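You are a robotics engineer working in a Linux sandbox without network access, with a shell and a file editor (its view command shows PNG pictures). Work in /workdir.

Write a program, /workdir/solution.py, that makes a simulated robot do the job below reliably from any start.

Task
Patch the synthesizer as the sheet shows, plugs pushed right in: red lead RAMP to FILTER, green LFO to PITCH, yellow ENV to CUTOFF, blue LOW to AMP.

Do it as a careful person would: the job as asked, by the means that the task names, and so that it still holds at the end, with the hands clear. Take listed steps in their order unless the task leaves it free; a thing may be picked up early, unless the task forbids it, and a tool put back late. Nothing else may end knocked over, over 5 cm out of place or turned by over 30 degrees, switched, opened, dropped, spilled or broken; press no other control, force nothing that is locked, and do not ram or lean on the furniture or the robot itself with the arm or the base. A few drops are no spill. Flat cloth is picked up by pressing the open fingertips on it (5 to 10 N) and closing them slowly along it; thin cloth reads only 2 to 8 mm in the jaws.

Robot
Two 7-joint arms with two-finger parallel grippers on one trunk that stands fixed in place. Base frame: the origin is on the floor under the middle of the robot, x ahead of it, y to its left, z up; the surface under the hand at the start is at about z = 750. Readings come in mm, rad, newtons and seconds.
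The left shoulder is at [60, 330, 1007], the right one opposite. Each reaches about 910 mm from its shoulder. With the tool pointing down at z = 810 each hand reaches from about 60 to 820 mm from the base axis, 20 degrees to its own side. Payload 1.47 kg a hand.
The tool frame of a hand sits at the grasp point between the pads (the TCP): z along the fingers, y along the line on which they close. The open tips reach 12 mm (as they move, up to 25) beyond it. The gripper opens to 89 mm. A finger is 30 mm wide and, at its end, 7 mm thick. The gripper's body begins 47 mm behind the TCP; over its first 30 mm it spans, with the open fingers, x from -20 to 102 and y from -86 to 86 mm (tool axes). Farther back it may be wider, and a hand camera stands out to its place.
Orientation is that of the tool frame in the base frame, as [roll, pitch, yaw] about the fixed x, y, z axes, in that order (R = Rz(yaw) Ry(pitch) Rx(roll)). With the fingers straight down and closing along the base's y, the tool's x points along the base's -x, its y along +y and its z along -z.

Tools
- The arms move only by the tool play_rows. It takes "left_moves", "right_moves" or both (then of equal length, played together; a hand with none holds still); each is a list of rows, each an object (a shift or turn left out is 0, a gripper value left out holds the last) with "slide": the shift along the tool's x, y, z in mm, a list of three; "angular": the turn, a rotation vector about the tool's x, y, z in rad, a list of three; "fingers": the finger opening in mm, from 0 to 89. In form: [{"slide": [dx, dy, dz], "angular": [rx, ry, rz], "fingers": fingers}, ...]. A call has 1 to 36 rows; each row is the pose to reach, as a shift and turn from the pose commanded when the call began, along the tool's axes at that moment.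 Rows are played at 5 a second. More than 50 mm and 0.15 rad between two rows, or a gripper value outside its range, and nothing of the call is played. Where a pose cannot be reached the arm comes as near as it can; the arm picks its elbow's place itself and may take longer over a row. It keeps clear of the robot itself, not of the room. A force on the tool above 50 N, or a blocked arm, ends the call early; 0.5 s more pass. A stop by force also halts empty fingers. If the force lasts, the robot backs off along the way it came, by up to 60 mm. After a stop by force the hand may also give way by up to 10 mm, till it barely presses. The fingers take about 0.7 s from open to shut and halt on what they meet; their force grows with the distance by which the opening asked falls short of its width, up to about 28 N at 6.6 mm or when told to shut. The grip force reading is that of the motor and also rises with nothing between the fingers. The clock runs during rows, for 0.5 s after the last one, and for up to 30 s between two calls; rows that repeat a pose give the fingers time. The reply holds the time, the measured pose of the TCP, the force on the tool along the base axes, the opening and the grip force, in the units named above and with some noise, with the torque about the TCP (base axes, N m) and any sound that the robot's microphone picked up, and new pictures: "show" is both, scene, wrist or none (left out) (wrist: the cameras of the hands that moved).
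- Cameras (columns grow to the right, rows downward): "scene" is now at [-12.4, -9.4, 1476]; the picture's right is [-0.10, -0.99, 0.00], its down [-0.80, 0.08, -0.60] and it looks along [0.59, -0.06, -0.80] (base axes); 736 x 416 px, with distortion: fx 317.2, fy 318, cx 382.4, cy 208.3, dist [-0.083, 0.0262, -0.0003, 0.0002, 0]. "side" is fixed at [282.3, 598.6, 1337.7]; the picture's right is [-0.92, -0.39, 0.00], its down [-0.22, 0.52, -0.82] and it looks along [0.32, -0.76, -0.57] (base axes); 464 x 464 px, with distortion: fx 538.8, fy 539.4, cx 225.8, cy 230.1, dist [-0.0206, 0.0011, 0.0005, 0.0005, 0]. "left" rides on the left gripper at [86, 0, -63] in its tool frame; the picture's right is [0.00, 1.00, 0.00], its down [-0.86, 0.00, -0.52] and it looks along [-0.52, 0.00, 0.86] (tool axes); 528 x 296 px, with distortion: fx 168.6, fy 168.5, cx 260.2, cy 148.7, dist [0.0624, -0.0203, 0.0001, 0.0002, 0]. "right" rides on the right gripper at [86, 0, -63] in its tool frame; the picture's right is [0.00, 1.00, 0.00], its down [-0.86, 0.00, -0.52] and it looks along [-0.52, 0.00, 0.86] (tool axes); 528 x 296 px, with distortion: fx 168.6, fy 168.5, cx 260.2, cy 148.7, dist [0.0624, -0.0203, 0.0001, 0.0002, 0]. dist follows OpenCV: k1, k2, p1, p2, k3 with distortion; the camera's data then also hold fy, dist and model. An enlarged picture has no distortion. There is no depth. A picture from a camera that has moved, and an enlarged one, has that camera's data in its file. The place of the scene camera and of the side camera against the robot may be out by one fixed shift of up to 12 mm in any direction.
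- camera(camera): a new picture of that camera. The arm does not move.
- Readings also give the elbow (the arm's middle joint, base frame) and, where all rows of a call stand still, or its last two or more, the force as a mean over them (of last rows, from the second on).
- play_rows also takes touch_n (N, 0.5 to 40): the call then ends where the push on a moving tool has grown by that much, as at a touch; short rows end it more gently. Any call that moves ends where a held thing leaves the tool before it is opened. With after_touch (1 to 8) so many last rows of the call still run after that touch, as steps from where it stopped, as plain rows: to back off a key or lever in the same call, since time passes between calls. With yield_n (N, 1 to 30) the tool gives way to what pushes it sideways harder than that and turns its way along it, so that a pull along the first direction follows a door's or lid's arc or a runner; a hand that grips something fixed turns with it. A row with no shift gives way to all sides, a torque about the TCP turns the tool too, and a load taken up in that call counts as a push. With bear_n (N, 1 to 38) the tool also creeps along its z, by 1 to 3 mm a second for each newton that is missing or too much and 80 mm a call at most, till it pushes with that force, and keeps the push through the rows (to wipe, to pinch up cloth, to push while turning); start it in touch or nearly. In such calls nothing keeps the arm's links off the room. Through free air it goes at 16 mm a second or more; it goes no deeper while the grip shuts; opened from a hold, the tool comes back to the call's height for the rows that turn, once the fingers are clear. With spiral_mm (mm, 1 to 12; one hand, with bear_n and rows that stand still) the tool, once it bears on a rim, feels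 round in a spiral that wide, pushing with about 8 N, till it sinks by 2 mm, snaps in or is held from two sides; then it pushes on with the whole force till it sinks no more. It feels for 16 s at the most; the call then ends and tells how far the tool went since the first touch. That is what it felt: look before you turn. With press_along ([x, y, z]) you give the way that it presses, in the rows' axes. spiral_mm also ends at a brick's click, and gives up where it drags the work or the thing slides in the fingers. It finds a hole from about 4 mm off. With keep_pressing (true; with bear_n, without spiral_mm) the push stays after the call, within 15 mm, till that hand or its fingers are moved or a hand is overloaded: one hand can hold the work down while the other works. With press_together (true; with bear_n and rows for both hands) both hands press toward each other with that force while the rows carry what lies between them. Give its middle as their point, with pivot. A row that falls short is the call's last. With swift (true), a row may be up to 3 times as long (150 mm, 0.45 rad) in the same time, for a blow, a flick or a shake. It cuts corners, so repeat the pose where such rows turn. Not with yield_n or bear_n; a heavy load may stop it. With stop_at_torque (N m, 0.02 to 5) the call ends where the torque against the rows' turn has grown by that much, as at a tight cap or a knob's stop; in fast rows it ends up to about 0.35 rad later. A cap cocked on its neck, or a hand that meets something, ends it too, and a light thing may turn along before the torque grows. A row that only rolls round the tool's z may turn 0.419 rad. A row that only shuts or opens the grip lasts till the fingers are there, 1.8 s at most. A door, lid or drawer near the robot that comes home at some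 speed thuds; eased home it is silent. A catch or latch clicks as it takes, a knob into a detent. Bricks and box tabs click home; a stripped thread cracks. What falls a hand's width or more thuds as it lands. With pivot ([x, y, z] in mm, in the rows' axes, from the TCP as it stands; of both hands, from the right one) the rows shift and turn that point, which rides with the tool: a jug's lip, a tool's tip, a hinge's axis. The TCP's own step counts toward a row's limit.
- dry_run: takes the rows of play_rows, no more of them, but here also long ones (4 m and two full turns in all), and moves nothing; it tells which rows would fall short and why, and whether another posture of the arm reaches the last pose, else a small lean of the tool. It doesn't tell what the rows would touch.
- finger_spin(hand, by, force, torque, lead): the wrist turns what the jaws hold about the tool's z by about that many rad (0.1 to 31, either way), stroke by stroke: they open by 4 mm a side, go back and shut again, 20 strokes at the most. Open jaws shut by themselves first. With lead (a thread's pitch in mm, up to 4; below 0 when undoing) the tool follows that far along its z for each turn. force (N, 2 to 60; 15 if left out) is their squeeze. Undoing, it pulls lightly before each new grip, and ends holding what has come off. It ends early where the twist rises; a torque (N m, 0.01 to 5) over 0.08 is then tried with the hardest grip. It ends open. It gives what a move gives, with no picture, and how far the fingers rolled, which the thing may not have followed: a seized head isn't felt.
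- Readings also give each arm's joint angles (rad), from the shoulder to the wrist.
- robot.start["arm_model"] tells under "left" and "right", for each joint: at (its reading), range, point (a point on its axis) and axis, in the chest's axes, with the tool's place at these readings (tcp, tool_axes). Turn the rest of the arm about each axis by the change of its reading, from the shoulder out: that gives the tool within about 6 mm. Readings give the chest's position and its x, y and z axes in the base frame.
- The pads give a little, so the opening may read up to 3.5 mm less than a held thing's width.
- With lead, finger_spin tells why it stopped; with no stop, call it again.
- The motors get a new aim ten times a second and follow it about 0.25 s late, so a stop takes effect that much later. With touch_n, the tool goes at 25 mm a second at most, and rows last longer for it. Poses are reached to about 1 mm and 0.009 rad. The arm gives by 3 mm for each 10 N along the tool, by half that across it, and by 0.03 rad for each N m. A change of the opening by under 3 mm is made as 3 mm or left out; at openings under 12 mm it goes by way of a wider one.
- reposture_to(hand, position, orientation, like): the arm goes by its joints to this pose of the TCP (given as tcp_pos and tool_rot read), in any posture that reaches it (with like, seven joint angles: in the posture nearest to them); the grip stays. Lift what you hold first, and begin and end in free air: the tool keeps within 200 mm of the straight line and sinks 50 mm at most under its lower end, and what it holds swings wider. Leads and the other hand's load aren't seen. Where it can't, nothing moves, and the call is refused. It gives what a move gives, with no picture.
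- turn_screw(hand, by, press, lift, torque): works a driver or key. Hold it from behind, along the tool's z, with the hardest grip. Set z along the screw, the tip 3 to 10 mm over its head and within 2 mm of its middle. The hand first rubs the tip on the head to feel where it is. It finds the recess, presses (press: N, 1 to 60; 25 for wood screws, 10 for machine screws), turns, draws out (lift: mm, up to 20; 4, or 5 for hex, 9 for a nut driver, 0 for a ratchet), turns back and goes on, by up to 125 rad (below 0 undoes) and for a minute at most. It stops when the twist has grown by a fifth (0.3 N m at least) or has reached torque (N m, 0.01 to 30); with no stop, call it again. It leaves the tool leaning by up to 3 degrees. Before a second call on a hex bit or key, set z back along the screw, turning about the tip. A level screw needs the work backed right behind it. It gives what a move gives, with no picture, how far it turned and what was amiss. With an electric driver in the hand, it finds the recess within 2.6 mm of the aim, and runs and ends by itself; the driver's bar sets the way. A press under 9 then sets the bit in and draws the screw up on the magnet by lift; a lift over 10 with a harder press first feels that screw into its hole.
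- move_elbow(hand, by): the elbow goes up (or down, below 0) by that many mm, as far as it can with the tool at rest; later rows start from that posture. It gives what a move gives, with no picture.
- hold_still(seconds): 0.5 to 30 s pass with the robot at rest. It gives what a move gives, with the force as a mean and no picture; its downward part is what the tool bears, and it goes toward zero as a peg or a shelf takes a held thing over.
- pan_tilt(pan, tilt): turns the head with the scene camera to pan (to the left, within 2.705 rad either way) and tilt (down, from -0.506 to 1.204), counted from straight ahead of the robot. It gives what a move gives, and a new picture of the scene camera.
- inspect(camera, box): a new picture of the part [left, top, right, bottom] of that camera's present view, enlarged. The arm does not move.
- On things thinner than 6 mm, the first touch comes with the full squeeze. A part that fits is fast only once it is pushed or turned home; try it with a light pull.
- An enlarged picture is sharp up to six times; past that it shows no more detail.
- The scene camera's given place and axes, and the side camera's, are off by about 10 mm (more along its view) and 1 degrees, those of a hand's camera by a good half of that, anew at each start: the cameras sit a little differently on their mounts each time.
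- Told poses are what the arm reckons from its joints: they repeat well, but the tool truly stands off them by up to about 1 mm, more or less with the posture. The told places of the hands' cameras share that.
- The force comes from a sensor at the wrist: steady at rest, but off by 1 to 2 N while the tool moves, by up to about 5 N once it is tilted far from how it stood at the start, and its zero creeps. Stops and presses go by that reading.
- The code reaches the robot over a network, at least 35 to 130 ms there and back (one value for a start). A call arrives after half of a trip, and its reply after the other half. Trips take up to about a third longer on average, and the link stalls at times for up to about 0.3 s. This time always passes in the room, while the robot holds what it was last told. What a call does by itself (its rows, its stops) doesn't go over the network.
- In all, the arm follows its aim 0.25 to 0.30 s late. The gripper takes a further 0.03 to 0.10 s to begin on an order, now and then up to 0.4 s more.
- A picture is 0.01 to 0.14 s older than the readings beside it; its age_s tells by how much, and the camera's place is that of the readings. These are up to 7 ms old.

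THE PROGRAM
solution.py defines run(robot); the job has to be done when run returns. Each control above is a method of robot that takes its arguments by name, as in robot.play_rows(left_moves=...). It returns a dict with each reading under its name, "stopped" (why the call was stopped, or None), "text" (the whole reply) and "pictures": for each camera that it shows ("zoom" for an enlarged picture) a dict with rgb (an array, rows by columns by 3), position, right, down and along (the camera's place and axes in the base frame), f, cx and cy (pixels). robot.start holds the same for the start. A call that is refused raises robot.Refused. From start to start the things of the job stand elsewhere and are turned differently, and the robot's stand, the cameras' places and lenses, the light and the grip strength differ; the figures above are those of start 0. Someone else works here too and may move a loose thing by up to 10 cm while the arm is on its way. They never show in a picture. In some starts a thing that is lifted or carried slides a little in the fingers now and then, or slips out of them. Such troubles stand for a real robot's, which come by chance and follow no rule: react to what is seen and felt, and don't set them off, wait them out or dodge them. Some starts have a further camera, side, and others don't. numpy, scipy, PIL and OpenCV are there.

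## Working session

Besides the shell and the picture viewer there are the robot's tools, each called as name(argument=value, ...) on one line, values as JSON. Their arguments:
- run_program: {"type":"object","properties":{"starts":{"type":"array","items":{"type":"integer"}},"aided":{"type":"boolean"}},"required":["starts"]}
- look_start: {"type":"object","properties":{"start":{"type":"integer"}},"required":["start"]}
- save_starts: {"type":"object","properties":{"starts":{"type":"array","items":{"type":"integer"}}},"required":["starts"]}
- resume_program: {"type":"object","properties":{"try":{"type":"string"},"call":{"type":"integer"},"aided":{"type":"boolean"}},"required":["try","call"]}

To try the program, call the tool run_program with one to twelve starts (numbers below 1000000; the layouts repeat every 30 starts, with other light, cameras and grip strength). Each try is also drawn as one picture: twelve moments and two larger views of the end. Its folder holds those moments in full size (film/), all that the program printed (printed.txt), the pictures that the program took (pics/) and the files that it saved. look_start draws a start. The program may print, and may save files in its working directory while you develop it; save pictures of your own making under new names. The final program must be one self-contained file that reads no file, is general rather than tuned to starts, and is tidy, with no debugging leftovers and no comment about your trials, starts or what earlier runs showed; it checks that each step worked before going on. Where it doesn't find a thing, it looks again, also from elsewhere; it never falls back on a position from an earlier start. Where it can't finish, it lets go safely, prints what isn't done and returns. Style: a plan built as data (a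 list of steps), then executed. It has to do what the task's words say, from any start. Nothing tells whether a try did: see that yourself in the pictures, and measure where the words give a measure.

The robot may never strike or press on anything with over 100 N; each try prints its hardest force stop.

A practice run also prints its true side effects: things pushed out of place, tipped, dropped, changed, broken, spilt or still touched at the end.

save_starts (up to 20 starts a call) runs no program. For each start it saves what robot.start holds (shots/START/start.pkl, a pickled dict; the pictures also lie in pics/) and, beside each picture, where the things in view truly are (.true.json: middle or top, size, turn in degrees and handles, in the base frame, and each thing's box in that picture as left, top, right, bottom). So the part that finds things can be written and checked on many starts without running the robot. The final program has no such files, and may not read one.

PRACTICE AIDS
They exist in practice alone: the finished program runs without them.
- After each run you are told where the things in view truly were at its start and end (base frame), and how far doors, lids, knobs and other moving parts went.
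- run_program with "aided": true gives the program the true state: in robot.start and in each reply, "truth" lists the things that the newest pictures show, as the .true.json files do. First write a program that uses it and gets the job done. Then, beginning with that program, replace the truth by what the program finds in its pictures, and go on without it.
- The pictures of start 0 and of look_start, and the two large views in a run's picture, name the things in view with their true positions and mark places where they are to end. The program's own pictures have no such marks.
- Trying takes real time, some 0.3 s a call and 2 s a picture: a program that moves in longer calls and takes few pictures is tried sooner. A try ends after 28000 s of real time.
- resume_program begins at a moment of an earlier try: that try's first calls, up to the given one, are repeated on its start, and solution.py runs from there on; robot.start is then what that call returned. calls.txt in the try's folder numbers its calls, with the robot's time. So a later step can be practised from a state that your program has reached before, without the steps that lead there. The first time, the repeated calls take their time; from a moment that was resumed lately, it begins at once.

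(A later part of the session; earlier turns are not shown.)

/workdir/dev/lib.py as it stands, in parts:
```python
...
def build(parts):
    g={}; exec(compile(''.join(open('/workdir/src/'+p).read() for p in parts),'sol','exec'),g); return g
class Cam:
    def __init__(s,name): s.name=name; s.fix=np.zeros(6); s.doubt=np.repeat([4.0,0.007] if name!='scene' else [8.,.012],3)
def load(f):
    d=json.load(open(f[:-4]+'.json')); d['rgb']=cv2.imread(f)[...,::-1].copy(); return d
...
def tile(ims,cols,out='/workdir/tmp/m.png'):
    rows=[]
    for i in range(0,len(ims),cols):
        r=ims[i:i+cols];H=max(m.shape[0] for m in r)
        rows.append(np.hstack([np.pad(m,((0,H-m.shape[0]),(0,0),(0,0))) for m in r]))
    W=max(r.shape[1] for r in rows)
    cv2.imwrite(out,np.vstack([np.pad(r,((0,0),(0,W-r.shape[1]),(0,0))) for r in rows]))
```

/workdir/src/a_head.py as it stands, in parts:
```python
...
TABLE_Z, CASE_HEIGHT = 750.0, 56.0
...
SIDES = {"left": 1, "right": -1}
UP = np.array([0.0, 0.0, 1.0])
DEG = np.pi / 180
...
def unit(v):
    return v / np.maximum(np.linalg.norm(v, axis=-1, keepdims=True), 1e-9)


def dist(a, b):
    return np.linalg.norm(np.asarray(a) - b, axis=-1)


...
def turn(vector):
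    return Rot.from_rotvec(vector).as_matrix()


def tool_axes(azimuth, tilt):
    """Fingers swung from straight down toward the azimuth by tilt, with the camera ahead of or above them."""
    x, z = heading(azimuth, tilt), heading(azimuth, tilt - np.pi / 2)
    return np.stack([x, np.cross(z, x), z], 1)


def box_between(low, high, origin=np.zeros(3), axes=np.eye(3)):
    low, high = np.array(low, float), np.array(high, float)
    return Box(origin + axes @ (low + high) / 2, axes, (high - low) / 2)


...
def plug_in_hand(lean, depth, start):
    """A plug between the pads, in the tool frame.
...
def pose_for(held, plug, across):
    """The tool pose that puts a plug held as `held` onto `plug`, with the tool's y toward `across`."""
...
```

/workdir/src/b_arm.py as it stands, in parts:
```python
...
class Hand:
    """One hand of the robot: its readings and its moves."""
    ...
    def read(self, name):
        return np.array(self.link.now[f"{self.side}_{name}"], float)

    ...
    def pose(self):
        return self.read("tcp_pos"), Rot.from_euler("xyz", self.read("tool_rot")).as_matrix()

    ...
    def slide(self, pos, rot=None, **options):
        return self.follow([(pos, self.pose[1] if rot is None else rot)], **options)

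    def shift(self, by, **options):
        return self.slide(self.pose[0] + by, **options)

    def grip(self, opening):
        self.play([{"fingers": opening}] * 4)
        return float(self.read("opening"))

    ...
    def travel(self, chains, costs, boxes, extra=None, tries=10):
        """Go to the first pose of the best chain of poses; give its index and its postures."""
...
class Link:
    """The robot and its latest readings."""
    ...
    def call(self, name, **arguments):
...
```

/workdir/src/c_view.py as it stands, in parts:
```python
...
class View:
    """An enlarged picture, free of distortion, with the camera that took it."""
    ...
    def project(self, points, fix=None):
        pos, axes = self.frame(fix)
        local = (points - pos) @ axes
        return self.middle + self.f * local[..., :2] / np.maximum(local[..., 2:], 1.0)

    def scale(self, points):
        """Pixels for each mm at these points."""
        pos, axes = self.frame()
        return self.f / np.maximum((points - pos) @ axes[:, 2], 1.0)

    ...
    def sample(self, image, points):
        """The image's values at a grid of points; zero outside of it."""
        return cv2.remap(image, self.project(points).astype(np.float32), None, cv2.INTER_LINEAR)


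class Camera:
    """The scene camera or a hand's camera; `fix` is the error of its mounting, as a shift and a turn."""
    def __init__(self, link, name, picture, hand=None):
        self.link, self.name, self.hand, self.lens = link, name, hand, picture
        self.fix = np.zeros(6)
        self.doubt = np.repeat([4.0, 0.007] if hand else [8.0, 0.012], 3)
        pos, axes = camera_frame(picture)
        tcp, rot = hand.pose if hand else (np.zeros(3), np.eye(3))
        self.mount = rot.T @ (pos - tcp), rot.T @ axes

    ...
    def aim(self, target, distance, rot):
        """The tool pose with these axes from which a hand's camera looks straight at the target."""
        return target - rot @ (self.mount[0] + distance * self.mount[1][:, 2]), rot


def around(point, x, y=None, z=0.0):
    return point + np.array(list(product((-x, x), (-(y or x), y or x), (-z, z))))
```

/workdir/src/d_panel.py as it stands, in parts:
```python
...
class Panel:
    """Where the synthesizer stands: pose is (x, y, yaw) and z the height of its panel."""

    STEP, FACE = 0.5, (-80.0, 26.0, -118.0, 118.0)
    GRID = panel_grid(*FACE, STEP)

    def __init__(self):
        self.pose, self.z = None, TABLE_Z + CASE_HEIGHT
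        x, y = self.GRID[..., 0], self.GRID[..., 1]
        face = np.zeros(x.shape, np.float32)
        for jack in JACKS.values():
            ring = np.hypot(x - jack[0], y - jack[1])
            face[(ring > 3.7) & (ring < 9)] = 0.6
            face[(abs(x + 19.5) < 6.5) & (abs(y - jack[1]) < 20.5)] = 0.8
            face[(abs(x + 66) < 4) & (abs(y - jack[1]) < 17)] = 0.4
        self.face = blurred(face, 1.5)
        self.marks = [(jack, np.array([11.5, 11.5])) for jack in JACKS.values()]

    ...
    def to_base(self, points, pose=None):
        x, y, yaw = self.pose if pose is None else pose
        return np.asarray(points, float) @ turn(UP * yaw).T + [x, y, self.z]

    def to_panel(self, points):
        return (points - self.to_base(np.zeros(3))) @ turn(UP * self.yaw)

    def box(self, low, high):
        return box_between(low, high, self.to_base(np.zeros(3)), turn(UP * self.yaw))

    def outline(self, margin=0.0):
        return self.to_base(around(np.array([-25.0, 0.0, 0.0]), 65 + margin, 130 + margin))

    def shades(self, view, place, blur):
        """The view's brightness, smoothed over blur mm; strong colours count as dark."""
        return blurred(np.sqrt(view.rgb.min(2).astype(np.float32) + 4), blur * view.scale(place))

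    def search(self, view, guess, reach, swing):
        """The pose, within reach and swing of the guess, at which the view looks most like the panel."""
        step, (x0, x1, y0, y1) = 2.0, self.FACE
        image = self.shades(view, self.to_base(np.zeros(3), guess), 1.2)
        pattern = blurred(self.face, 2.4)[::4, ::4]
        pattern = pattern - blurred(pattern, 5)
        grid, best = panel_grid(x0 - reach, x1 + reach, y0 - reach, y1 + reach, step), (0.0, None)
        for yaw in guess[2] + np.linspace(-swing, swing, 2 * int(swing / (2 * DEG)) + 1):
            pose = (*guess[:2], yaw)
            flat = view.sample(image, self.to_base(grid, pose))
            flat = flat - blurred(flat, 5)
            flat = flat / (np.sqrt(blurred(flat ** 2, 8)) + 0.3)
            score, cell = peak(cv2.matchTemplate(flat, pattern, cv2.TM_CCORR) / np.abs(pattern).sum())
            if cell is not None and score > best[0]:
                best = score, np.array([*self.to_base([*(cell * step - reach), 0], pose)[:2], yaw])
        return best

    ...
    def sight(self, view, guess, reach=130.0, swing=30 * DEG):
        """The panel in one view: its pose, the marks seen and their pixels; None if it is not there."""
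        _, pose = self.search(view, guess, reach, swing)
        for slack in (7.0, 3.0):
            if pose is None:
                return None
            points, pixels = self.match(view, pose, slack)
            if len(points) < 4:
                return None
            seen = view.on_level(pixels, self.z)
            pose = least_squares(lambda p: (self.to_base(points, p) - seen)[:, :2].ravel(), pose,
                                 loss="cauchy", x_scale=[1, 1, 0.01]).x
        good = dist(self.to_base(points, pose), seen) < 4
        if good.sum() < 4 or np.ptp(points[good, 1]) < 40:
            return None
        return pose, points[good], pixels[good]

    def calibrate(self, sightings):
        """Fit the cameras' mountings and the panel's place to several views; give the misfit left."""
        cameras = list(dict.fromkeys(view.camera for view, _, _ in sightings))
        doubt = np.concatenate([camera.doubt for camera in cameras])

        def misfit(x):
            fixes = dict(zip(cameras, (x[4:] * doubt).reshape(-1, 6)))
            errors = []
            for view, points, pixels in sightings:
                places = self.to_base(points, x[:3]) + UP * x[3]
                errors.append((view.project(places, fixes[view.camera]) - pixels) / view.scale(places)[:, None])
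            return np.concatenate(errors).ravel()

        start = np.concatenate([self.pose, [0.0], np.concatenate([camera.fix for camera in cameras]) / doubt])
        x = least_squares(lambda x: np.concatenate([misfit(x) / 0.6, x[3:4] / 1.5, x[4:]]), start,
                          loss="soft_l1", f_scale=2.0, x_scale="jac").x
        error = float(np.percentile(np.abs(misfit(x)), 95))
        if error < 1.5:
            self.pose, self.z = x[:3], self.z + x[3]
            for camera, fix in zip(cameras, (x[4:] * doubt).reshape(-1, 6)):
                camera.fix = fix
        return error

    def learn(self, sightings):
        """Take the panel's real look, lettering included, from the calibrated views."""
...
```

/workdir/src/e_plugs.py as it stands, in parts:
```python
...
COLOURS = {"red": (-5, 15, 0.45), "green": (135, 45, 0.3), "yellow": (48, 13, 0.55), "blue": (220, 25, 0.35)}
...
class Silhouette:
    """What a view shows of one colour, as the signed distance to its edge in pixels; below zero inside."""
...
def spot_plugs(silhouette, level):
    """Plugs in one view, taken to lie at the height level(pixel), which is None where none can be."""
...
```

View /workdir/tmp/m.png

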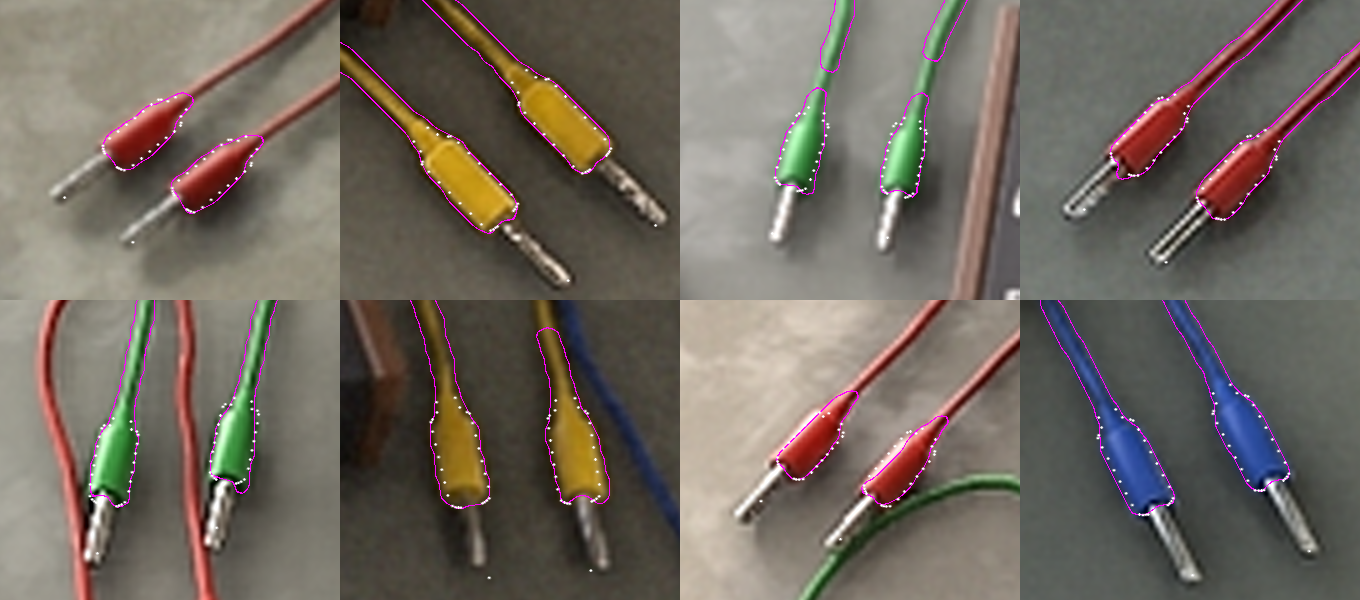

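```bash
cd /workdir/src; sed -i 's/^COLOURS = .*/COLOURS = {"red": (-5, 15, 0.36), "green": (135, 45, 0.24), "yellow": (48, 13, 0.48), "blue": (220, 25, 0.3)}/' e_plugs.py; cat > t_survey.py <<'E'

import pickle,sys
def run(robot):
    np.set_printoptions(precision=2,suppress=True,linewidth=200)
    link=Link(robot); hands={s:Hand(link,s) for s in SIDES}; log=[]; out=open('out.txt','w')
    def say(*a): print(*a,file=out,flush=True)
    pic=link.call('pan_tilt',pan=0.0,tilt=0.9)['pictures']['scene']
    cams={s:Camera(link,s,robot.start['pictures'][s],hands[s]) for s in SIDES}; cams['scene']=Camera(link,'scene',pic)
    def look(tag,c,pts):
        v=cams[c].look(pts); log.append(dict(tag=tag,cam=c,pic=link.now['pictures']['zoom'],truth=link.now['truth'],pose=hands[c].pose if c in hands else None)); pickle.dump(log,open('log.pkl','wb')); return v
    def park(h,boxes):
        h.travel([[(np.array([340.,h.sign*345,1130]),tool_axes(0,0))]],[0],boxes,tries=30)
    for h in hands.values():
        h.grip(30); park(h,[box_between((200,-2000,0),(2000,2000,TABLE_Z+120))])
    wide=look('first','scene',around(np.array([560,0,780.]),300,520))
    P=Panel(); _,P.pose=P.search(wide,np.array([580,0,0.]),330,40*DEG)
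    v=look('panel','scene',P.outline(30)); P.pose,*m=P.sight(v,P.pose); S=[(v,*m)]; say(P.pose,len(m[0]))
    def boxes(h): return [box_between((200,-2000,0),(2000,2000,TABLE_Z)),P.box((-90,-130,-56),(90,130,20)),P.box((250,-450,-56),(400,150,250)),P.box((-2000,-900,-800),(2000,-530,1500))]+hands['left' if h.side=='right' else 'right'].boxes()
    for s,h in hands.items():
        for azs,tilts in (((-75,-60,-45),(70,60)),((-90,-60,-30),(5,15,25)),((45,30,15),(60,50))):
            opts=list(product(enumerate(azs),enumerate(tilts)))
            ch=[[cams[s].aim(P.to_base([-20,0,0]),250,tool_axes(P.yaw+h.sign*a*DEG,t*DEG))] for (_,a),(_,t) in opts]
            i,_=h.travel(ch,[.5*(i+j) for (i,_),(j,_) in opts],boxes(h))
            v=look('cal',s,P.outline(30)); r=P.sight(v,P.pose); say(s,opts[i],h.joints,link.now['time'],r and (r[0],len(r[1])))
            if r: P.pose=r[0]; S.append((v,*r[1:]))
            if azs[0]!=-90: look('all',s,None)
        park(h,boxes(h))
    say('cal',P.calibrate(S),P.pose*[1,1,57.3],P.z,{k:c.fix*[1,1,1,57,57,57] for k,c in cams.items()})
    for c in COLOURS:
        s='left' if c in('red','green') else 'right'; h=hands[s]
        ps=spot_plugs(Silhouette(wide,c,P.to_base([0,0,0])),lambda p:757); ps=[p for l,p in ps if P.to_panel(p.shoulder)[0]<150]
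        if not ps: continue
        Q=ps[0]; u=Q.tail; mid=Q.shoulder+6*u; say(c,Q)
        n=unit(np.cross(UP,u)); ch=[]
        for lean in (15,0,-15,180,195):
            p,r=pose_for(plug_in_hand(lean*DEG,6,5),Q,-n if lean<90 else n)
            ch.append([(p+120*UP+35*n,r),(p+120*UP-35*n,r),(p+14*UP,r)])
        try: i,_=h.travel(ch,np.arange(len(ch))*1.5,boxes(h))
        except Trouble as e: say(c,e); continue
        look('plug '+c,s,around(mid,60)); h.slide(*ch[i][1]); look('plug '+c,s,around(mid,60))
        st=h.slide(ch[i][2][0]+30*UP,touch=4); look('near '+c,s,around(mid,45)); say(c,i,st,dist(h.pose[0],ch[i][2][0]+30*UP)); h.shift(100*UP)
        if c in ('green','blue'): park(h,boxes(h))
E
cat a_head.py b_arm.py c_view.py d_panel.py e_plugs.py t_survey.py > ../solution.py
```

```text
(no output)
```

run_program(starts=[18], aided=true)

```text
start 18: the program crashed; ended at 13 s after 7 calls; force stops 0; side effects: none; picture: runs/010_start18/film.png
truly, at the start (base frame, mm): red patch lead middle [569.0, 178.0, 753.0]; red plug middle [458.0, 250.0, 757.0], turned 66.0 degrees; red plug middle [441.0, 212.0, 757.0], turned 66.0 degrees; green patch lead middle [553.0, 179.0, 756.0]; green plug middle [466.0, 153.0, 757.0], turned 70.0 degrees; green plug middle [452.0, 113.0, 757.0], turned 70.0 degrees; yellow patch lead middle [767.0, -136.0, 773.0]; yellow plug middle [678.0, -155.0, 757.0], turned 103.0 degrees; yellow plug middle [687.0, -195.0, 757.0], turned 103.0 degrees; blue patch lead middle [735.0, -262.0, 753.0]; blue plug middle [612.0, -276.0, 757.0], turned 102.0 degrees; blue plug middle [621.0, -317.0, 757.0], turned 102.0 degrees; synthesizer tune knob middle [666.0, 96.0, 814.0], turned to 135.0 degrees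 (shut 0.0, open 270.0); synthesizer level knob middle [661.0, -72.0, 814.0], turned to 135.0 degrees (shut 0.0, open 270.0); patch synthesizer middle [608.0, 13.0, 779.0], turned -92.0 degrees; synthesizer speed knob middle [665.0, 40.0, 814.0], turned to 135.0 degrees (shut 0.0, open 270.0)
truly, at the end (base frame, mm): red patch lead middle [569.0, 178.0, 753.0]; red plug middle [458.0, 250.0, 757.0], turned 66.0 degrees; red plug middle [441.0, 212.0, 757.0], turned 66.0 degrees; green patch lead middle [553.0, 179.0, 756.0]; green plug middle [466.0, 153.0, 757.0], turned 70.0 degrees; green plug middle [452.0, 113.0, 757.0], turned 70.0 degrees; yellow patch lead middle [767.0, -136.0, 773.0]; yellow plug middle [678.0, -155.0, 757.0], turned 103.0 degrees; yellow plug middle [687.0, -195.0, 757.0], turned 103.0 degrees; blue patch lead middle [735.0, -262.0, 753.0]; blue plug middle [612.0, -276.0, 757.0], turned 102.0 degrees; blue plug middle [621.0, -317.0, 757.0], turned 102.0 degrees
truly, parts that move: synthesizer tune knob turns from 0 (shut) to 270 (open) degrees: 135 at the start, 135 to 135 on the way, 135 at the end; synthesizer level knob turns from 0 (shut) to 270 (open) degrees: 135 at the start, 135 to 135 on the way, 135 at the end; synthesizer speed knob turns from 0 (shut) to 270 (open) degrees: 135 at the start, 135 to 135 on the way, 135 at the end; synthesizer decay knob turns from 0 (shut) to 270 (open) degrees: 135 at the start, 135 to 135 on the way, 135 at the end
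Traceback (most recent call last):
  File "solution.py", line 754, in run
    v=look('panel','scene',P.outline(30)); P.pose,*m=P.sight(v,P.pose); S=[(v,*m)]; say(P.pose,len(m[0]))
                                           ^^^^^^^^^
TypeError: cannot unpack non-iterable NoneType object
```

```bash
cd /workdir; cat runs/010_start18/out.txt
```

```text
(no output)
```

```bash
cd /workdir; cat > tmp/t.py <<'E'
import sys; sys.path.insert(0,'/workdir/dev')
from lib import *
G=build(['a_head.py','b_arm.py','c_view.py','d_panel.py','e_plugs.py']); globals().update(G)
L=pickle.load(open('runs/010_start18/log.pkl','rb'))
w=View(Cam('scene'),L[0]['pic']); v=View(Cam('scene'),L[1]['pic']); P=Panel()
_,P.pose=P.search(w,np.array([580,0,0.]),330,40*DEG); print(P.pose,P.search(v,P.pose,130,.5))
g=P.to_base(P.GRID); a=v.sample(P.shades(v,g[0,0],.4),g)
for m,h in P.marks:
    (i,j)=((m[:2]-P.FACE[::2])/P.STEP).astype(int); print(cv2.matchTemplate(a[max(i-35,0):i+36,j-35:j+36],P.face[i-23:i+24,j-23:j+24],cv2.TM_CCOEFF_NORMED).max())
f=lambda a:cv2.cvtColor(cv2.normalize(a,None,0,255,cv2.NORM_MINMAX).astype(np.uint8),cv2.COLOR_GRAY2BGR)
tile([v.rgb[...,::-1],np.vstack([f(a),f(P.face)])],2)
E
python3 tmp/t.py
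```

```text
[651.5   29.35  -0.03] (np.float32(0.5272548), array([651.03,  29.09,  -0.03]))
0.94336563
0.8847702
0.84391063
0.8313771
0.48904717
0.9455778
0.90289533
0.8586473
0.84413356
0.51613235
```

View /workdir/tmp/m.png

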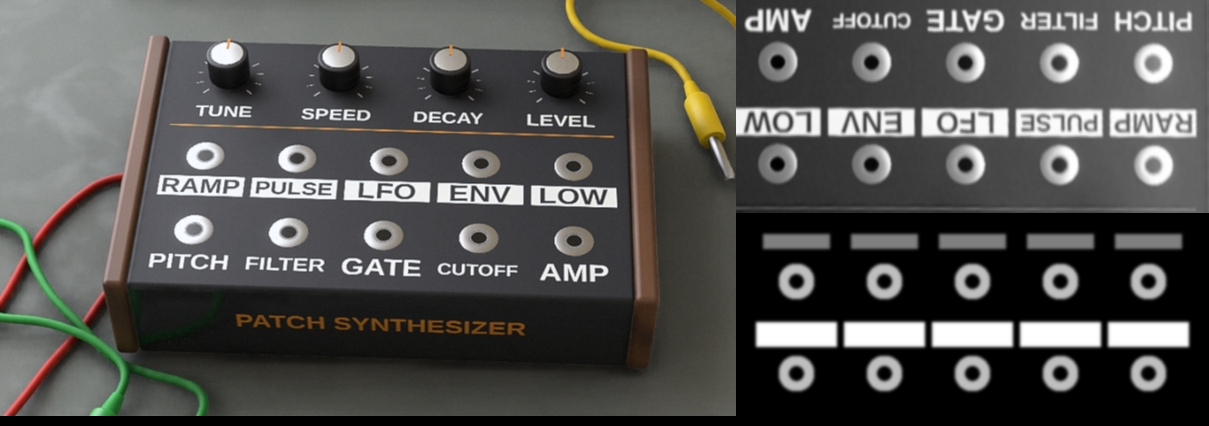

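```bash
cd /workdir; python3 - <<'E'
s=open('src/d_panel.py').read()
s=s.replace('''"""Where the synthesizer stands: pose is (x, y, yaw) and z the height of its panel."""''','''"""Where the synthesizer stands: pose is (x, y, yaw) and z the height of its panel.

    Until the cameras are calibrated the panel may look too large or small; a pose then has a scale as well.
    """''')
s=s.replace('''        self.pose, self.z = None, TABLE_Z + CASE_HEIGHT
''','''        self.pose, self.z, self.calibrated = None, TABLE_Z + CASE_HEIGHT, False
''')
s=s.replace('''        x, y, yaw = self.pose if pose is None else pose
        return np.asarray(points, float) @ turn(UP * yaw).T + [x, y, self.z]''','''        x, y, yaw, scale = (*(self.pose if pose is None else pose), 1.0)[:4]
        return scale * np.asarray(points, float) @ turn(UP * yaw).T + [x, y, self.z]''')
s=s.replace('''        for yaw in guess[2] + np.linspace(-swing, swing, 2 * int(swing / (2 * DEG)) + 1):
            pose = (*guess[:2], yaw)
''','''        yaws = guess[2] + np.linspace(-swing, swing, 2 * int(swing / (2.5 * DEG)) + 1)
        for rest in product(yaws) if self.calibrated else product(yaws, (0.94, 1.0, 1.06)):
            pose = (*guess[:2], *rest)
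''')
s=s.replace("pose)[:2], yaw])","pose)[:2], *rest])")
s=s.replace('loss="cauchy", x_scale=[1, 1, 0.01]).x','loss="cauchy", x_scale="jac").x')
s=s.replace("return pose, points[good], pixels[good]","return pose[:3], points[good], pixels[good]")
s=s.replace("start = np.concatenate([self.pose, [0.0]","start = np.concatenate([self.pose[:3], [0.0]")
s=s.replace("self.pose, self.z = x[:3], self.z + x[3]","self.pose, self.z, self.calibrated = x[:3], self.z + x[3], True")
open('src/d_panel.py','w').write(s)
s=open('src/c_view.py').read()
s=s.replace("np.repeat([4.0, 0.007] if hand else [8.0, 0.012], 3)","np.array([10.0, 10.0, 25.0, DEG, DEG, DEG]) * (0.5 if hand else 1.0)")
open('src/c_view.py','w').write(s)
s=open('dev/lib.py').read()
s=s.replace("np.repeat([4.0,0.007] if name!='scene' else [8.,.012],3)","np.array([10,10,25,.0175,.0175,.0175])*(1 if name=='scene' else .5)")
open('dev/lib.py','w').write(s)
E
cat > tmp/t.py <<'E'
import sys; sys.path.insert(0,'/workdir/dev')
from lib import *
G=build(['a_head.py','b_arm.py','c_view.py','d_panel.py','e_plugs.py']); globals().update(G)
L=pickle.load(open('runs/010_start18/log.pkl','rb'))
c=Cam('scene');w=View(c,L[0]['pic']); v=View(c,L[1]['pic']); P=Panel(); t=time.time()
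s,P.pose=P.search(w,np.array([580,0,0.]),330,40*DEG); print(s,P.pose,time.time()-t); r=P.sight(v,P.pose); print(r[0],len(r[1]),time.time()-t)
P.pose=r[0]; print(P.calibrate([(v,*r[1:])]),P.pose,c.fix*[1,1,1,57,57,57])
E
python3 tmp/t.py; cd src; cat a_head.py b_arm.py c_view.py d_panel.py e_plugs.py t_survey.py > ../solution.py
```

```text
0.8173063 [653.19  26.82  -0.04   1.06] 1.8692049980163574
[652.54  26.24  -0.04] 10 2.189985513687134
0.13178340525847015 [603.41  24.13  -0.04] [-0.    2.99 26.01 -1.91  0.03 -0.02]
```

run_program(starts=[18], aided=true)

```text
start 18: the program ran to its end; ended at 84 s after 55 calls; force stops 0; side effects: none; picture: runs/011_start18/film.png
truly, at the start (base frame, mm): red patch lead middle [569.0, 178.0, 753.0]; red plug middle [458.0, 250.0, 757.0], turned 66.0 degrees; red plug middle [441.0, 212.0, 757.0], turned 66.0 degrees; green patch lead middle [553.0, 179.0, 756.0]; green plug middle [466.0, 153.0, 757.0], turned 70.0 degrees; green plug middle [452.0, 113.0, 757.0], turned 70.0 degrees; yellow patch lead middle [767.0, -136.0, 773.0]; yellow plug middle [678.0, -155.0, 757.0], turned 103.0 degrees; yellow plug middle [687.0, -195.0, 757.0], turned 103.0 degrees; blue patch lead middle [735.0, -262.0, 753.0]; blue plug middle [612.0, -276.0, 757.0], turned 102.0 degrees; blue plug middle [621.0, -317.0, 757.0], turned 102.0 degrees; synthesizer tune knob middle [666.0, 96.0, 814.0], turned to 135.0 degrees (shut 0.0, open 270.0); synthesizer level knob middle [661.0, -72.0, 814.0], turned to 135.0 degrees (shut 0.0, open 270.0); patch synthesizer middle [608.0, 13.0, 779.0], turned -92.0 degrees; synthesizer speed knob middle [665.0, 40.0, 814.0], turned to 135.0 degrees (shut 0.0, open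 270.0)
truly, at the end (base frame, mm): red patch lead middle [569.0, 178.0, 753.0]; red plug middle [458.0, 250.0, 757.0], turned 66.0 degrees; red plug middle [441.0, 212.0, 757.0], turned 66.0 degrees; green patch lead middle [553.0, 179.0, 756.0]; green plug middle [466.0, 153.0, 757.0], turned 70.0 degrees; green plug middle [452.0, 113.0, 757.0], turned 70.0 degrees; yellow patch lead middle [767.0, -136.0, 773.0]; yellow plug middle [678.0, -155.0, 757.0], turned 103.0 degrees; yellow plug middle [687.0, -195.0, 757.0], turned 103.0 degrees; blue patch lead middle [735.0, -262.0, 753.0]; blue plug middle [612.0, -276.0, 757.0], turned 102.0 degrees; blue plug middle [621.0, -317.0, 757.0], turned 102.0 degrees
truly, parts that move: synthesizer tune knob turns from 0 (shut) to 270 (open) degrees: 135 at the start, 135 to 135 on the way, 135 at the end; synthesizer level knob turns from 0 (shut) to 270 (open) degrees: 135 at the start, 135 to 135 on the way, 135 at the end; synthesizer speed knob turns from 0 (shut) to 270 (open) degrees: 135 at the start, 135 to 135 on the way, 135 at the end; synthesizer decay knob turns from 0 (shut) to 270 (open) degrees: 135 at the start, 135 to 135 on the way, 135 at the end
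```

```bash
cd /workdir; cat runs/011_start18/out.txt
```

```text
[652.45  26.24  -0.04] 10
left ((0, -75), (0, 70)) [-0.02  0.44 -0.02  2.02  1.49  1.19 -2.4 ] 17.2 (array([608.96,   9.69,  -0.03]), 9)
left ((0, -90), (0, 5)) [ 0.61  0.55 -0.08  1.33  0.12  1.22 -1.09] 20.0 (array([612.17,  11.84,  -0.04]), 10)
left ((0, 45), (1, 50)) [ 1.05  0.55 -0.11  1.55 -0.84  1.31  2.05] 24.7 (array([610.26,  18.5 ,  -0.03]), 4)
right ((0, -75), (0, 70)) [-0.04  0.28  0.14  2.25  1.66  1.03 -2.49] 31.5 (array([610.06,  12.07,  -0.02]), 9)
right ((0, -90), (0, 5)) [ 0.74  0.62 -0.23  1.23  0.21  1.27 -1.06] 34.4 (array([609.34,  13.01,  -0.01]), 9)
right ((0, 45), (0, 60)) [ 0.98  0.79  0.16  1.29 -1.07  1.62  2.19] 39.1 (array([605.21,  11.83,  -0.01]), 9)
cal 1.4597334544400256 [607.2   13.66  -1.67] 806.8362354837182 {'left': array([ 1.53,  2.19, 24.8 , -0.01,  0.36, -0.31]), 'right': array([-1.08, -1.59,  5.29, -0.17, -0.36,  1.03]), 'scene': array([ 8.27,  1.08, 27.63, -1.8 ,  0.21, -0.38])}
red Plug(shoulder=array([442.78, 209.85, 757.31]), tail=array([ 0.93, -0.37, -0.02]))
red 0 False 0.746115286464856
green Plug(shoulder=array([453.14, 114.44, 757.11]), tail=array([ 0.94, -0.35,  0.  ]))
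green 0 False 0.8509358238424122
yellow Plug(shoulder=array([ 683.31, -190.61,  758.22]), tail=array([ 0.98,  0.17, -0.05]))
yellow 1 False 0.7030735044104668
blue Plug(shoulder=array([ 609.57, -270.01,  757.49]), tail=array([ 0.98,  0.2 , -0.  ]))
blue 0 False 0.48644492588818605
```

```bash
cd /workdir; cat > tmp/t.py <<'E'
import sys; sys.path.insert(0,'/workdir/dev')
from lib import *
G=build(['a_head.py','b_arm.py','c_view.py','d_panel.py','e_plugs.py']); globals().update(G)
L=pickle.load(open(sys.argv[1]+'/log.pkl','rb'))
C={k:Cam(k) for k in ('scene','left','right')}; P=Panel(); P.pose=np.array([610,12,-.03]); S=[]; ims=[]
for l in L:
    if l['tag'] in ('panel','cal'):
        v=View(C[l['cam']],l['pic']); r=P.sight(v,P.pose); S.append((v,*r[1:])); im=v.rgb[...,::-1].copy()
        for p in r[2]: cv2.circle(im,tuple(int(x) for x in p*8),12,(0,255,0),-1,16,3)
        if l['cam']!='scene': ims.append(im)
        H,_=cv2.findHomography(r[1][:,:2],r[2]); print(l['cam'],v.f,v.middle,np.abs(cv2.perspectiveTransform(r[1][None,:,:2],H)[0]-r[2]).max())
print(P.calibrate(S),P.pose,P.z,{k:c.fix*[1,1,1,57,57,57] for k,c in C.items()})
for v,p,px in S: print(((v.project(P.to_base(p))-px)/v.scale(P.to_base(p))[:,None]).T.round(1).tolist())
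tile(ims,3)
E
python3 tmp/t.py runs/011_start18
```

```text
scene 1816.9 [433.2 358.3] 0.04529876934148547Traceback (most recent call last):
  File "/workdir/tmp/t.py", line 8, in <module>
    v=View(C[l['cam']],l['pic']); r=P.sight(v,P.pose); S.append((v,*r[1:])); im=v.rgb[...,::-1].copy()
                                                                    ~^^^^
TypeError: 'NoneType' object is not subscriptable
```

View /workdir/tmp/m.png

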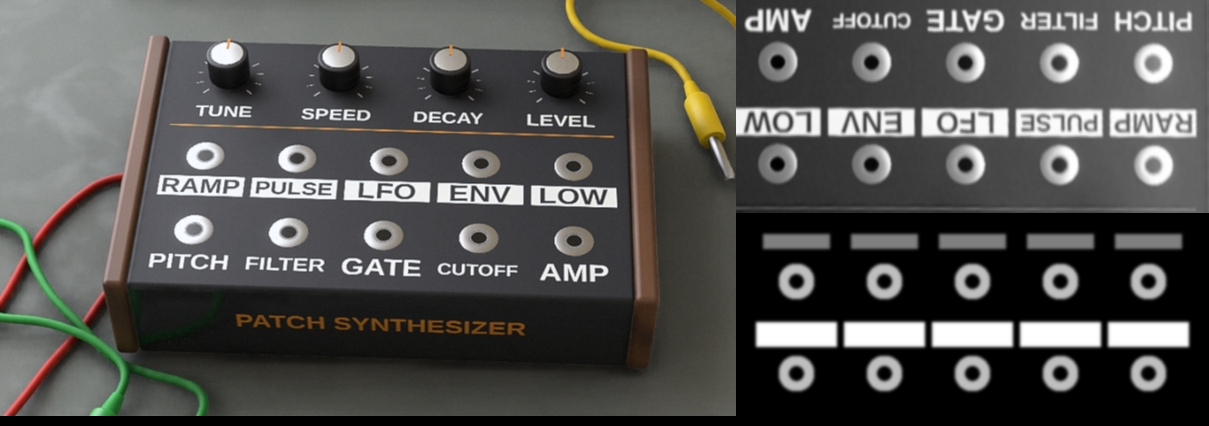

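```bash
cd /workdir; cat > tmp/t2.py <<'E'
import sys; sys.path.insert(0,'/workdir/dev')
from lib import *
L=pickle.load(open(sys.argv[1]+'/log.pkl','rb'))
tile([l['pic']['rgb'][...,::-1] for l in L if l['tag'].split()[0] in sys.argv[2:]],3)
for l in L:
    if l['tag'].split()[0] in sys.argv[2:]: p=l['pic']; print(l['cam'],p['f'],p['cx'],p['cy'],p['age_s'])
E
python3 tmp/t2.py runs/011_start18 cal all; python3 -c "
import pickle
s=pickle.load(open('shots/18/start.pkl','rb'))
for c in ('left','right','scene'): print({k:v for k,v in s['pictures'][c].items() if k!='rgb'})"
```

```text
left 205.5 306.4 117.9 0.118
left 163.7 258.0 149.0 0.107
left 234.6 256.2 191.1 0.11
left 202.6 258.5 124.4 0.097
left 163.7 258.0 149.0 0.112
right 206.5 221.7 117.4 0.108
right 163.7 258.0 149.0 0.107
right 234.6 271.1 189.8 0.109
right 201.1 277.0 124.6 0.089
right 163.7 258.0 149.0 0.101
{'position': array([ 284.3,  128.4, 1157.1]), 'right': array([-1.9e-03,  1.0e+00, -1.0e-04]), 'down': array([0.8558, 0.0017, 0.5173]), 'along': array([ 0.5173,  0.001 , -0.8558]), 'f': 168.6, 'cx': 260.2, 'cy': 148.7, 'fy': 168.5, 'dist': array([ 0.0624, -0.0203,  0.0001,  0.0002,  0.    ]), 'model': 'radial', 'age_s': 0.112}
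{'position': array([ 289.6, -110.6, 1167.9]), 'right': array([-3.e-03,  1.e+00, -7.e-04]), 'down': array([0.8558, 0.003 , 0.5174]), 'along': array([ 0.5174,  0.0009, -0.8558]), 'f': 168.6, 'cx': 260.2, 'cy': 148.7, 'fy': 168.5, 'dist': array([ 0.0624, -0.0203,  0.0001,  0.0002,  0.    ]), 'model': 'radial', 'age_s': 0.092}
{'position': array([  -9.3,    8.7, 1479.7]), 'right': array([ 0.0938, -0.9956,  0.    ]), 'down': array([-0.7741, -0.0729, -0.6288]), 'along': array([ 0.626 ,  0.059 , -0.7776]), 'f': 307.2, 'cx': 382.4, 'cy': 208.3, 'fy': 308.0, 'dist': array([-0.083 ,  0.0262, -0.0003,  0.0002,  0.    ]), 'model': 'radial', 'age_s': 0.107}
```

View /workdir/tmp/m.png

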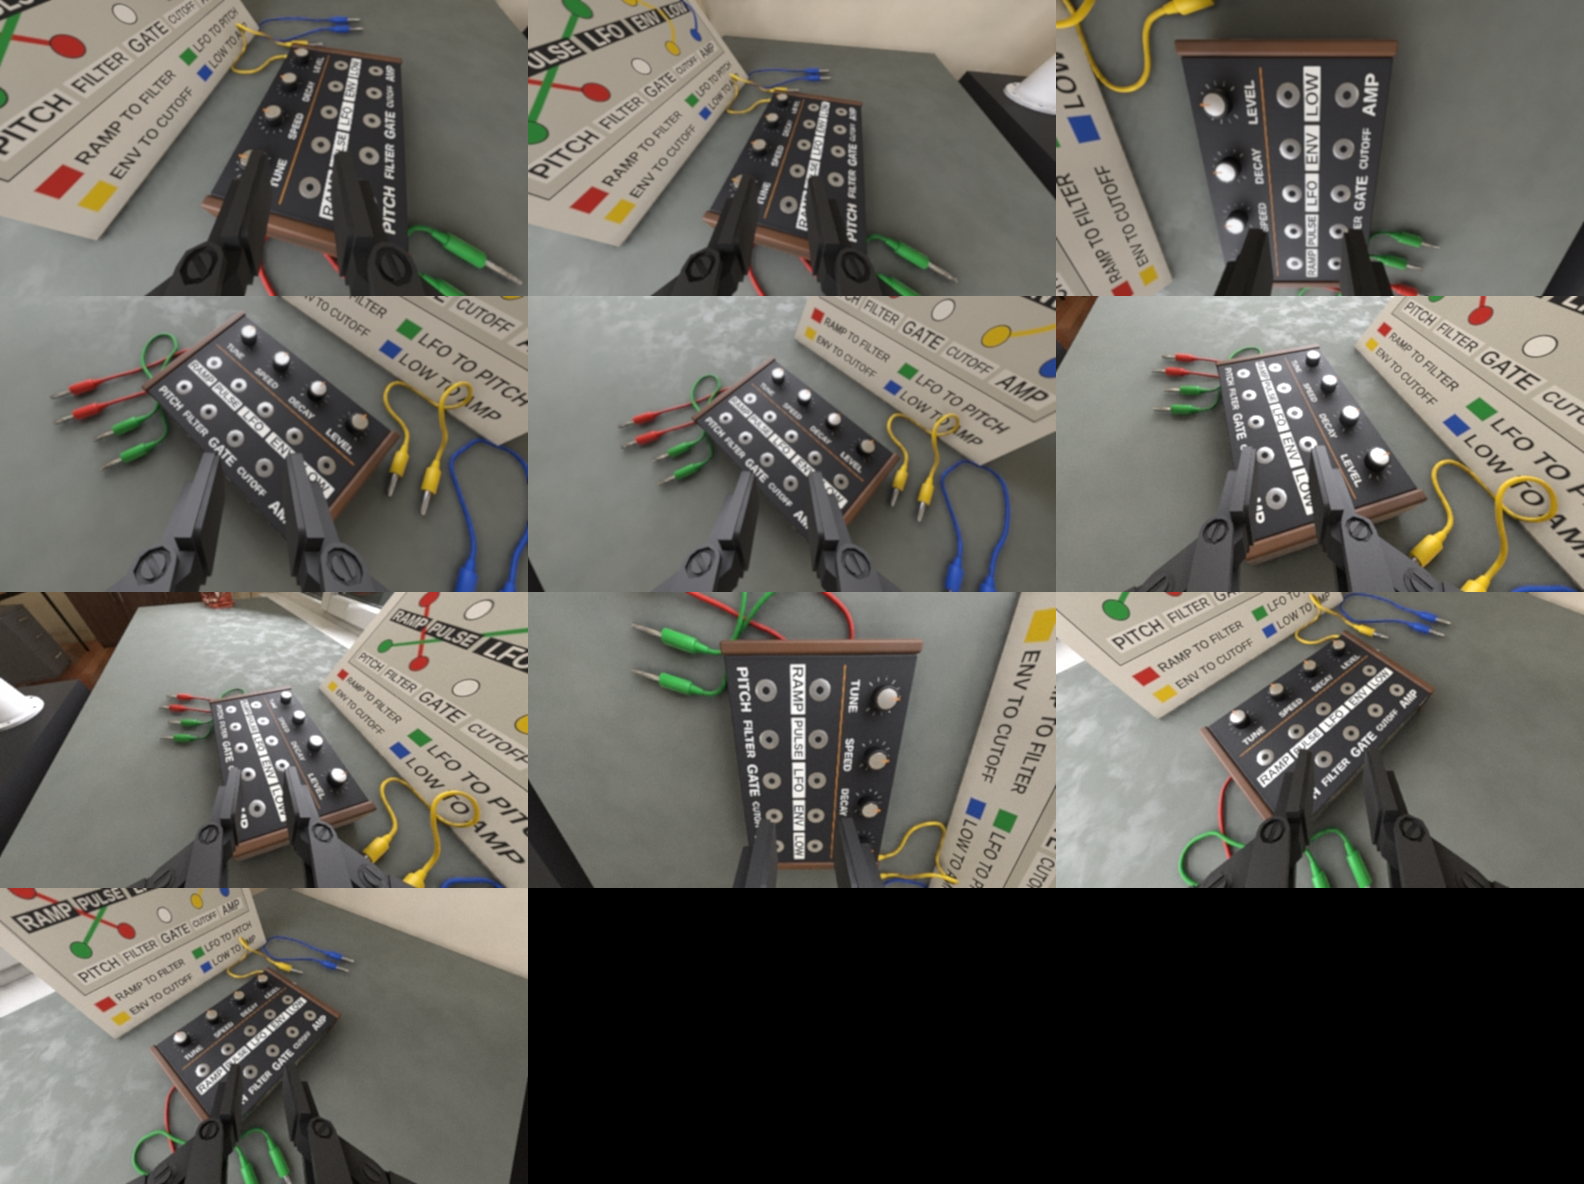

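```bash
cd /workdir; sed -i 's/product(yaws, (0.94, 1.0, 1.06))/product(yaws, (0.86, 0.93, 1.0, 1.07, 1.15))/' src/d_panel.py; sed -i 's/np.array(\[10.0, 10.0, 25.0, DEG, DEG, DEG\]) \* (0.5 if hand else 1.0)/np.array([10.0, 10.0, 30.0, DEG, DEG, DEG]) * (0.6 if hand else 1.0)/' src/c_view.py; sed -i 's/10,10,25/10,10,30/; s/else .5)/else .6)/' dev/lib.py; cat > tmp/t.py <<'E'
import sys; sys.path.insert(0,'/workdir/dev')
from lib import *
G=build(['a_head.py','b_arm.py','c_view.py','d_panel.py','e_plugs.py']); globals().update(G)
L=pickle.load(open(sys.argv[1]+'/log.pkl','rb'))
C={k:Cam(k) for k in ('scene','left','right')}; P=Panel(); P.pose=np.array([610,12,-.03])
V=[View(C[l['cam']],l['pic']) for l in L if l['tag'] in ('panel','cal')]
for it in range(3):
    S=[]; t=time.time()
    for v in V:
        r=P.sight(v,P.pose,60,10*DEG)
        print(r and len(r[1]),end=' ')
        if r: S.append((v,*r[1:]))
    print(time.time()-t,P.calibrate(S),P.pose,P.z,{k:c.fix*[1,1,1,57,57,57] for k,c in C.items()})
    if it==1: P.learn(S)
for v,p,px in S: print(((v.project(P.to_base(p))-px)/v.scale(P.to_base(p))[:,None]).T.round(1).tolist())
cv2.imwrite('tmp/m.png',cv2.normalize(P.face,None,0,255,cv2.NORM_MINMAX))
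E
python3 tmp/t.py runs/011_start18
```

```text
10 9 10 9 9 9 9 0.8698244094848633 1.4960031642993212 [607.37  13.71  -0.03] 806.8030146238882 {'scene': array([ 8.32,  1.07, 27.84, -1.79,  0.21, -0.39]), 'left': array([ 1.84,  2.78, 24.33,  0.11,  0.23, -0.3 ]), 'right': array([-0.71, -1.88,  5.3 , -0.22, -0.43,  1.04])}
10 9 10 9 9 9 9 0.3454318046569824 1.3562858612765714 [607.32  13.68  -0.03] 806.807945480853 {'scene': array([ 8.19,  1.19, 27.76, -1.78,  0.22, -0.38]), 'left': array([ 1.8 ,  2.8 , 24.29,  0.11,  0.24, -0.3 ]), 'right': array([-0.81, -1.81,  5.33, -0.21, -0.41,  1.04])}
20 17 18 18 16 19 18 0.45620036125183105 0.9445907929241193 [607.3   13.63  -0.03] 806.5392027657916 {'scene': array([ 9.96,  7.13, 28.91, -1.4 ,  0.11, -0.43]), 'left': array([ 0.64,  2.44, 23.77,  0.01,  0.5 , -0.32]), 'right': array([-1.36, -1.69,  5.29, -0.21, -0.27,  1.02])}
[[0.0, -0.1, -0.1, -0.2, -0.2, 0.0, 0.0, 0.1, 0.1, 0.3, 0.1, -0.1, -0.0, -0.1, -0.1, -0.1, 0.2, 0.1, 0.1, 0.1], [-0.0, -0.1, -0.1, -0.1, 0.1, -0.0, -0.0, 0.0, 0.1, 0.1, 0.1, 0.1, 0.0, 0.0, 0.1, -0.2, -0.0, 0.0, 0.0, -0.1]]
[[1.6, 1.2, 0.9, 0.8, 0.9, 0.4, 0.3, 0.3, 0.1, 1.1, 0.8, 0.8, 0.6, 0.6, 0.4, 0.2, 0.1], [-1.0, -0.2, 0.1, 0.4, 0.6, -0.3, 0.0, 0.4, 0.5, -0.5, -0.1, 0.2, -1.2, -0.9, -0.5, 0.1, 0.3]]
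[[-0.1, -0.0, -0.0, 0.2, 0.4, 0.2, 0.1, -0.4, -0.3, -0.5, -0.4, -0.2, -0.2, -0.2, 0.0, -0.7, -0.6, -0.7], [-1.0, -0.6, -0.5, -0.3, 0.1, -1.1, -0.6, -0.6, -0.2, 0.1, -0.9, -0.6, -0.4, -0.1, 0.1, -0.5, -0.1, 0.1]]
[[-0.3, -0.4, -0.2, -0.3, -0.7, -0.5, -0.4, -0.3, -0.3, -0.3, -0.3, -0.2, -0.1, -1.1, -0.5, -0.2, -0.2, -0.2], [0.3, 0.5, 0.7, 0.8, 0.8, 0.2, 0.4, 0.7, 0.7, 0.3, 0.3, 0.5, 0.7, 1.0, -0.4, 0.2, 0.4, 0.4]]
[[0.1, -0.1, 0.0, -0.1, -0.0, -0.1, -0.2, -0.6, -0.5, -0.1, -0.1, -0.1, -0.1, 0.3, 0.0, -0.0], [-0.6, -0.7, -0.6, -0.3, -0.3, -0.3, -0.3, -0.1, 0.1, -0.5, -0.5, -0.5, -0.5, -0.5, -0.3, -0.4]]
[[0.3, 0.6, 0.6, 0.9, 0.8, 0.7, 1.0, 1.0, 0.8, 0.0, 0.3, 0.4, 0.5, 0.8, 0.8, 0.5, 0.5, 0.6, 1.0], [0.2, -0.2, -0.2, -0.0, 0.2, -0.2, -0.1, 0.0, 0.2, 0.4, 0.2, 0.3, 0.5, 0.7, 0.7, -0.2, 0.4, 0.6, 0.8]]
[[-0.2, -0.4, -0.7, -0.8, -0.5, -0.8, -1.0, -0.9, -0.5, -0.6, -0.1, -0.6, -0.5, -0.3, -0.8, -0.6, -0.4, -0.3], [0.2, 0.2, 0.4, 0.4, 0.3, 0.2, 0.2, 0.2, -0.2, 0.3, 0.2, 0.1, -0.1, -0.1, 0.1, 0.0, -0.0, -0.4]][ WARN:0@2.231] global loadsave.cpp:1063 imwrite_ Unsupported depth image for selected encoder is fallbacked to CV_8U.
```

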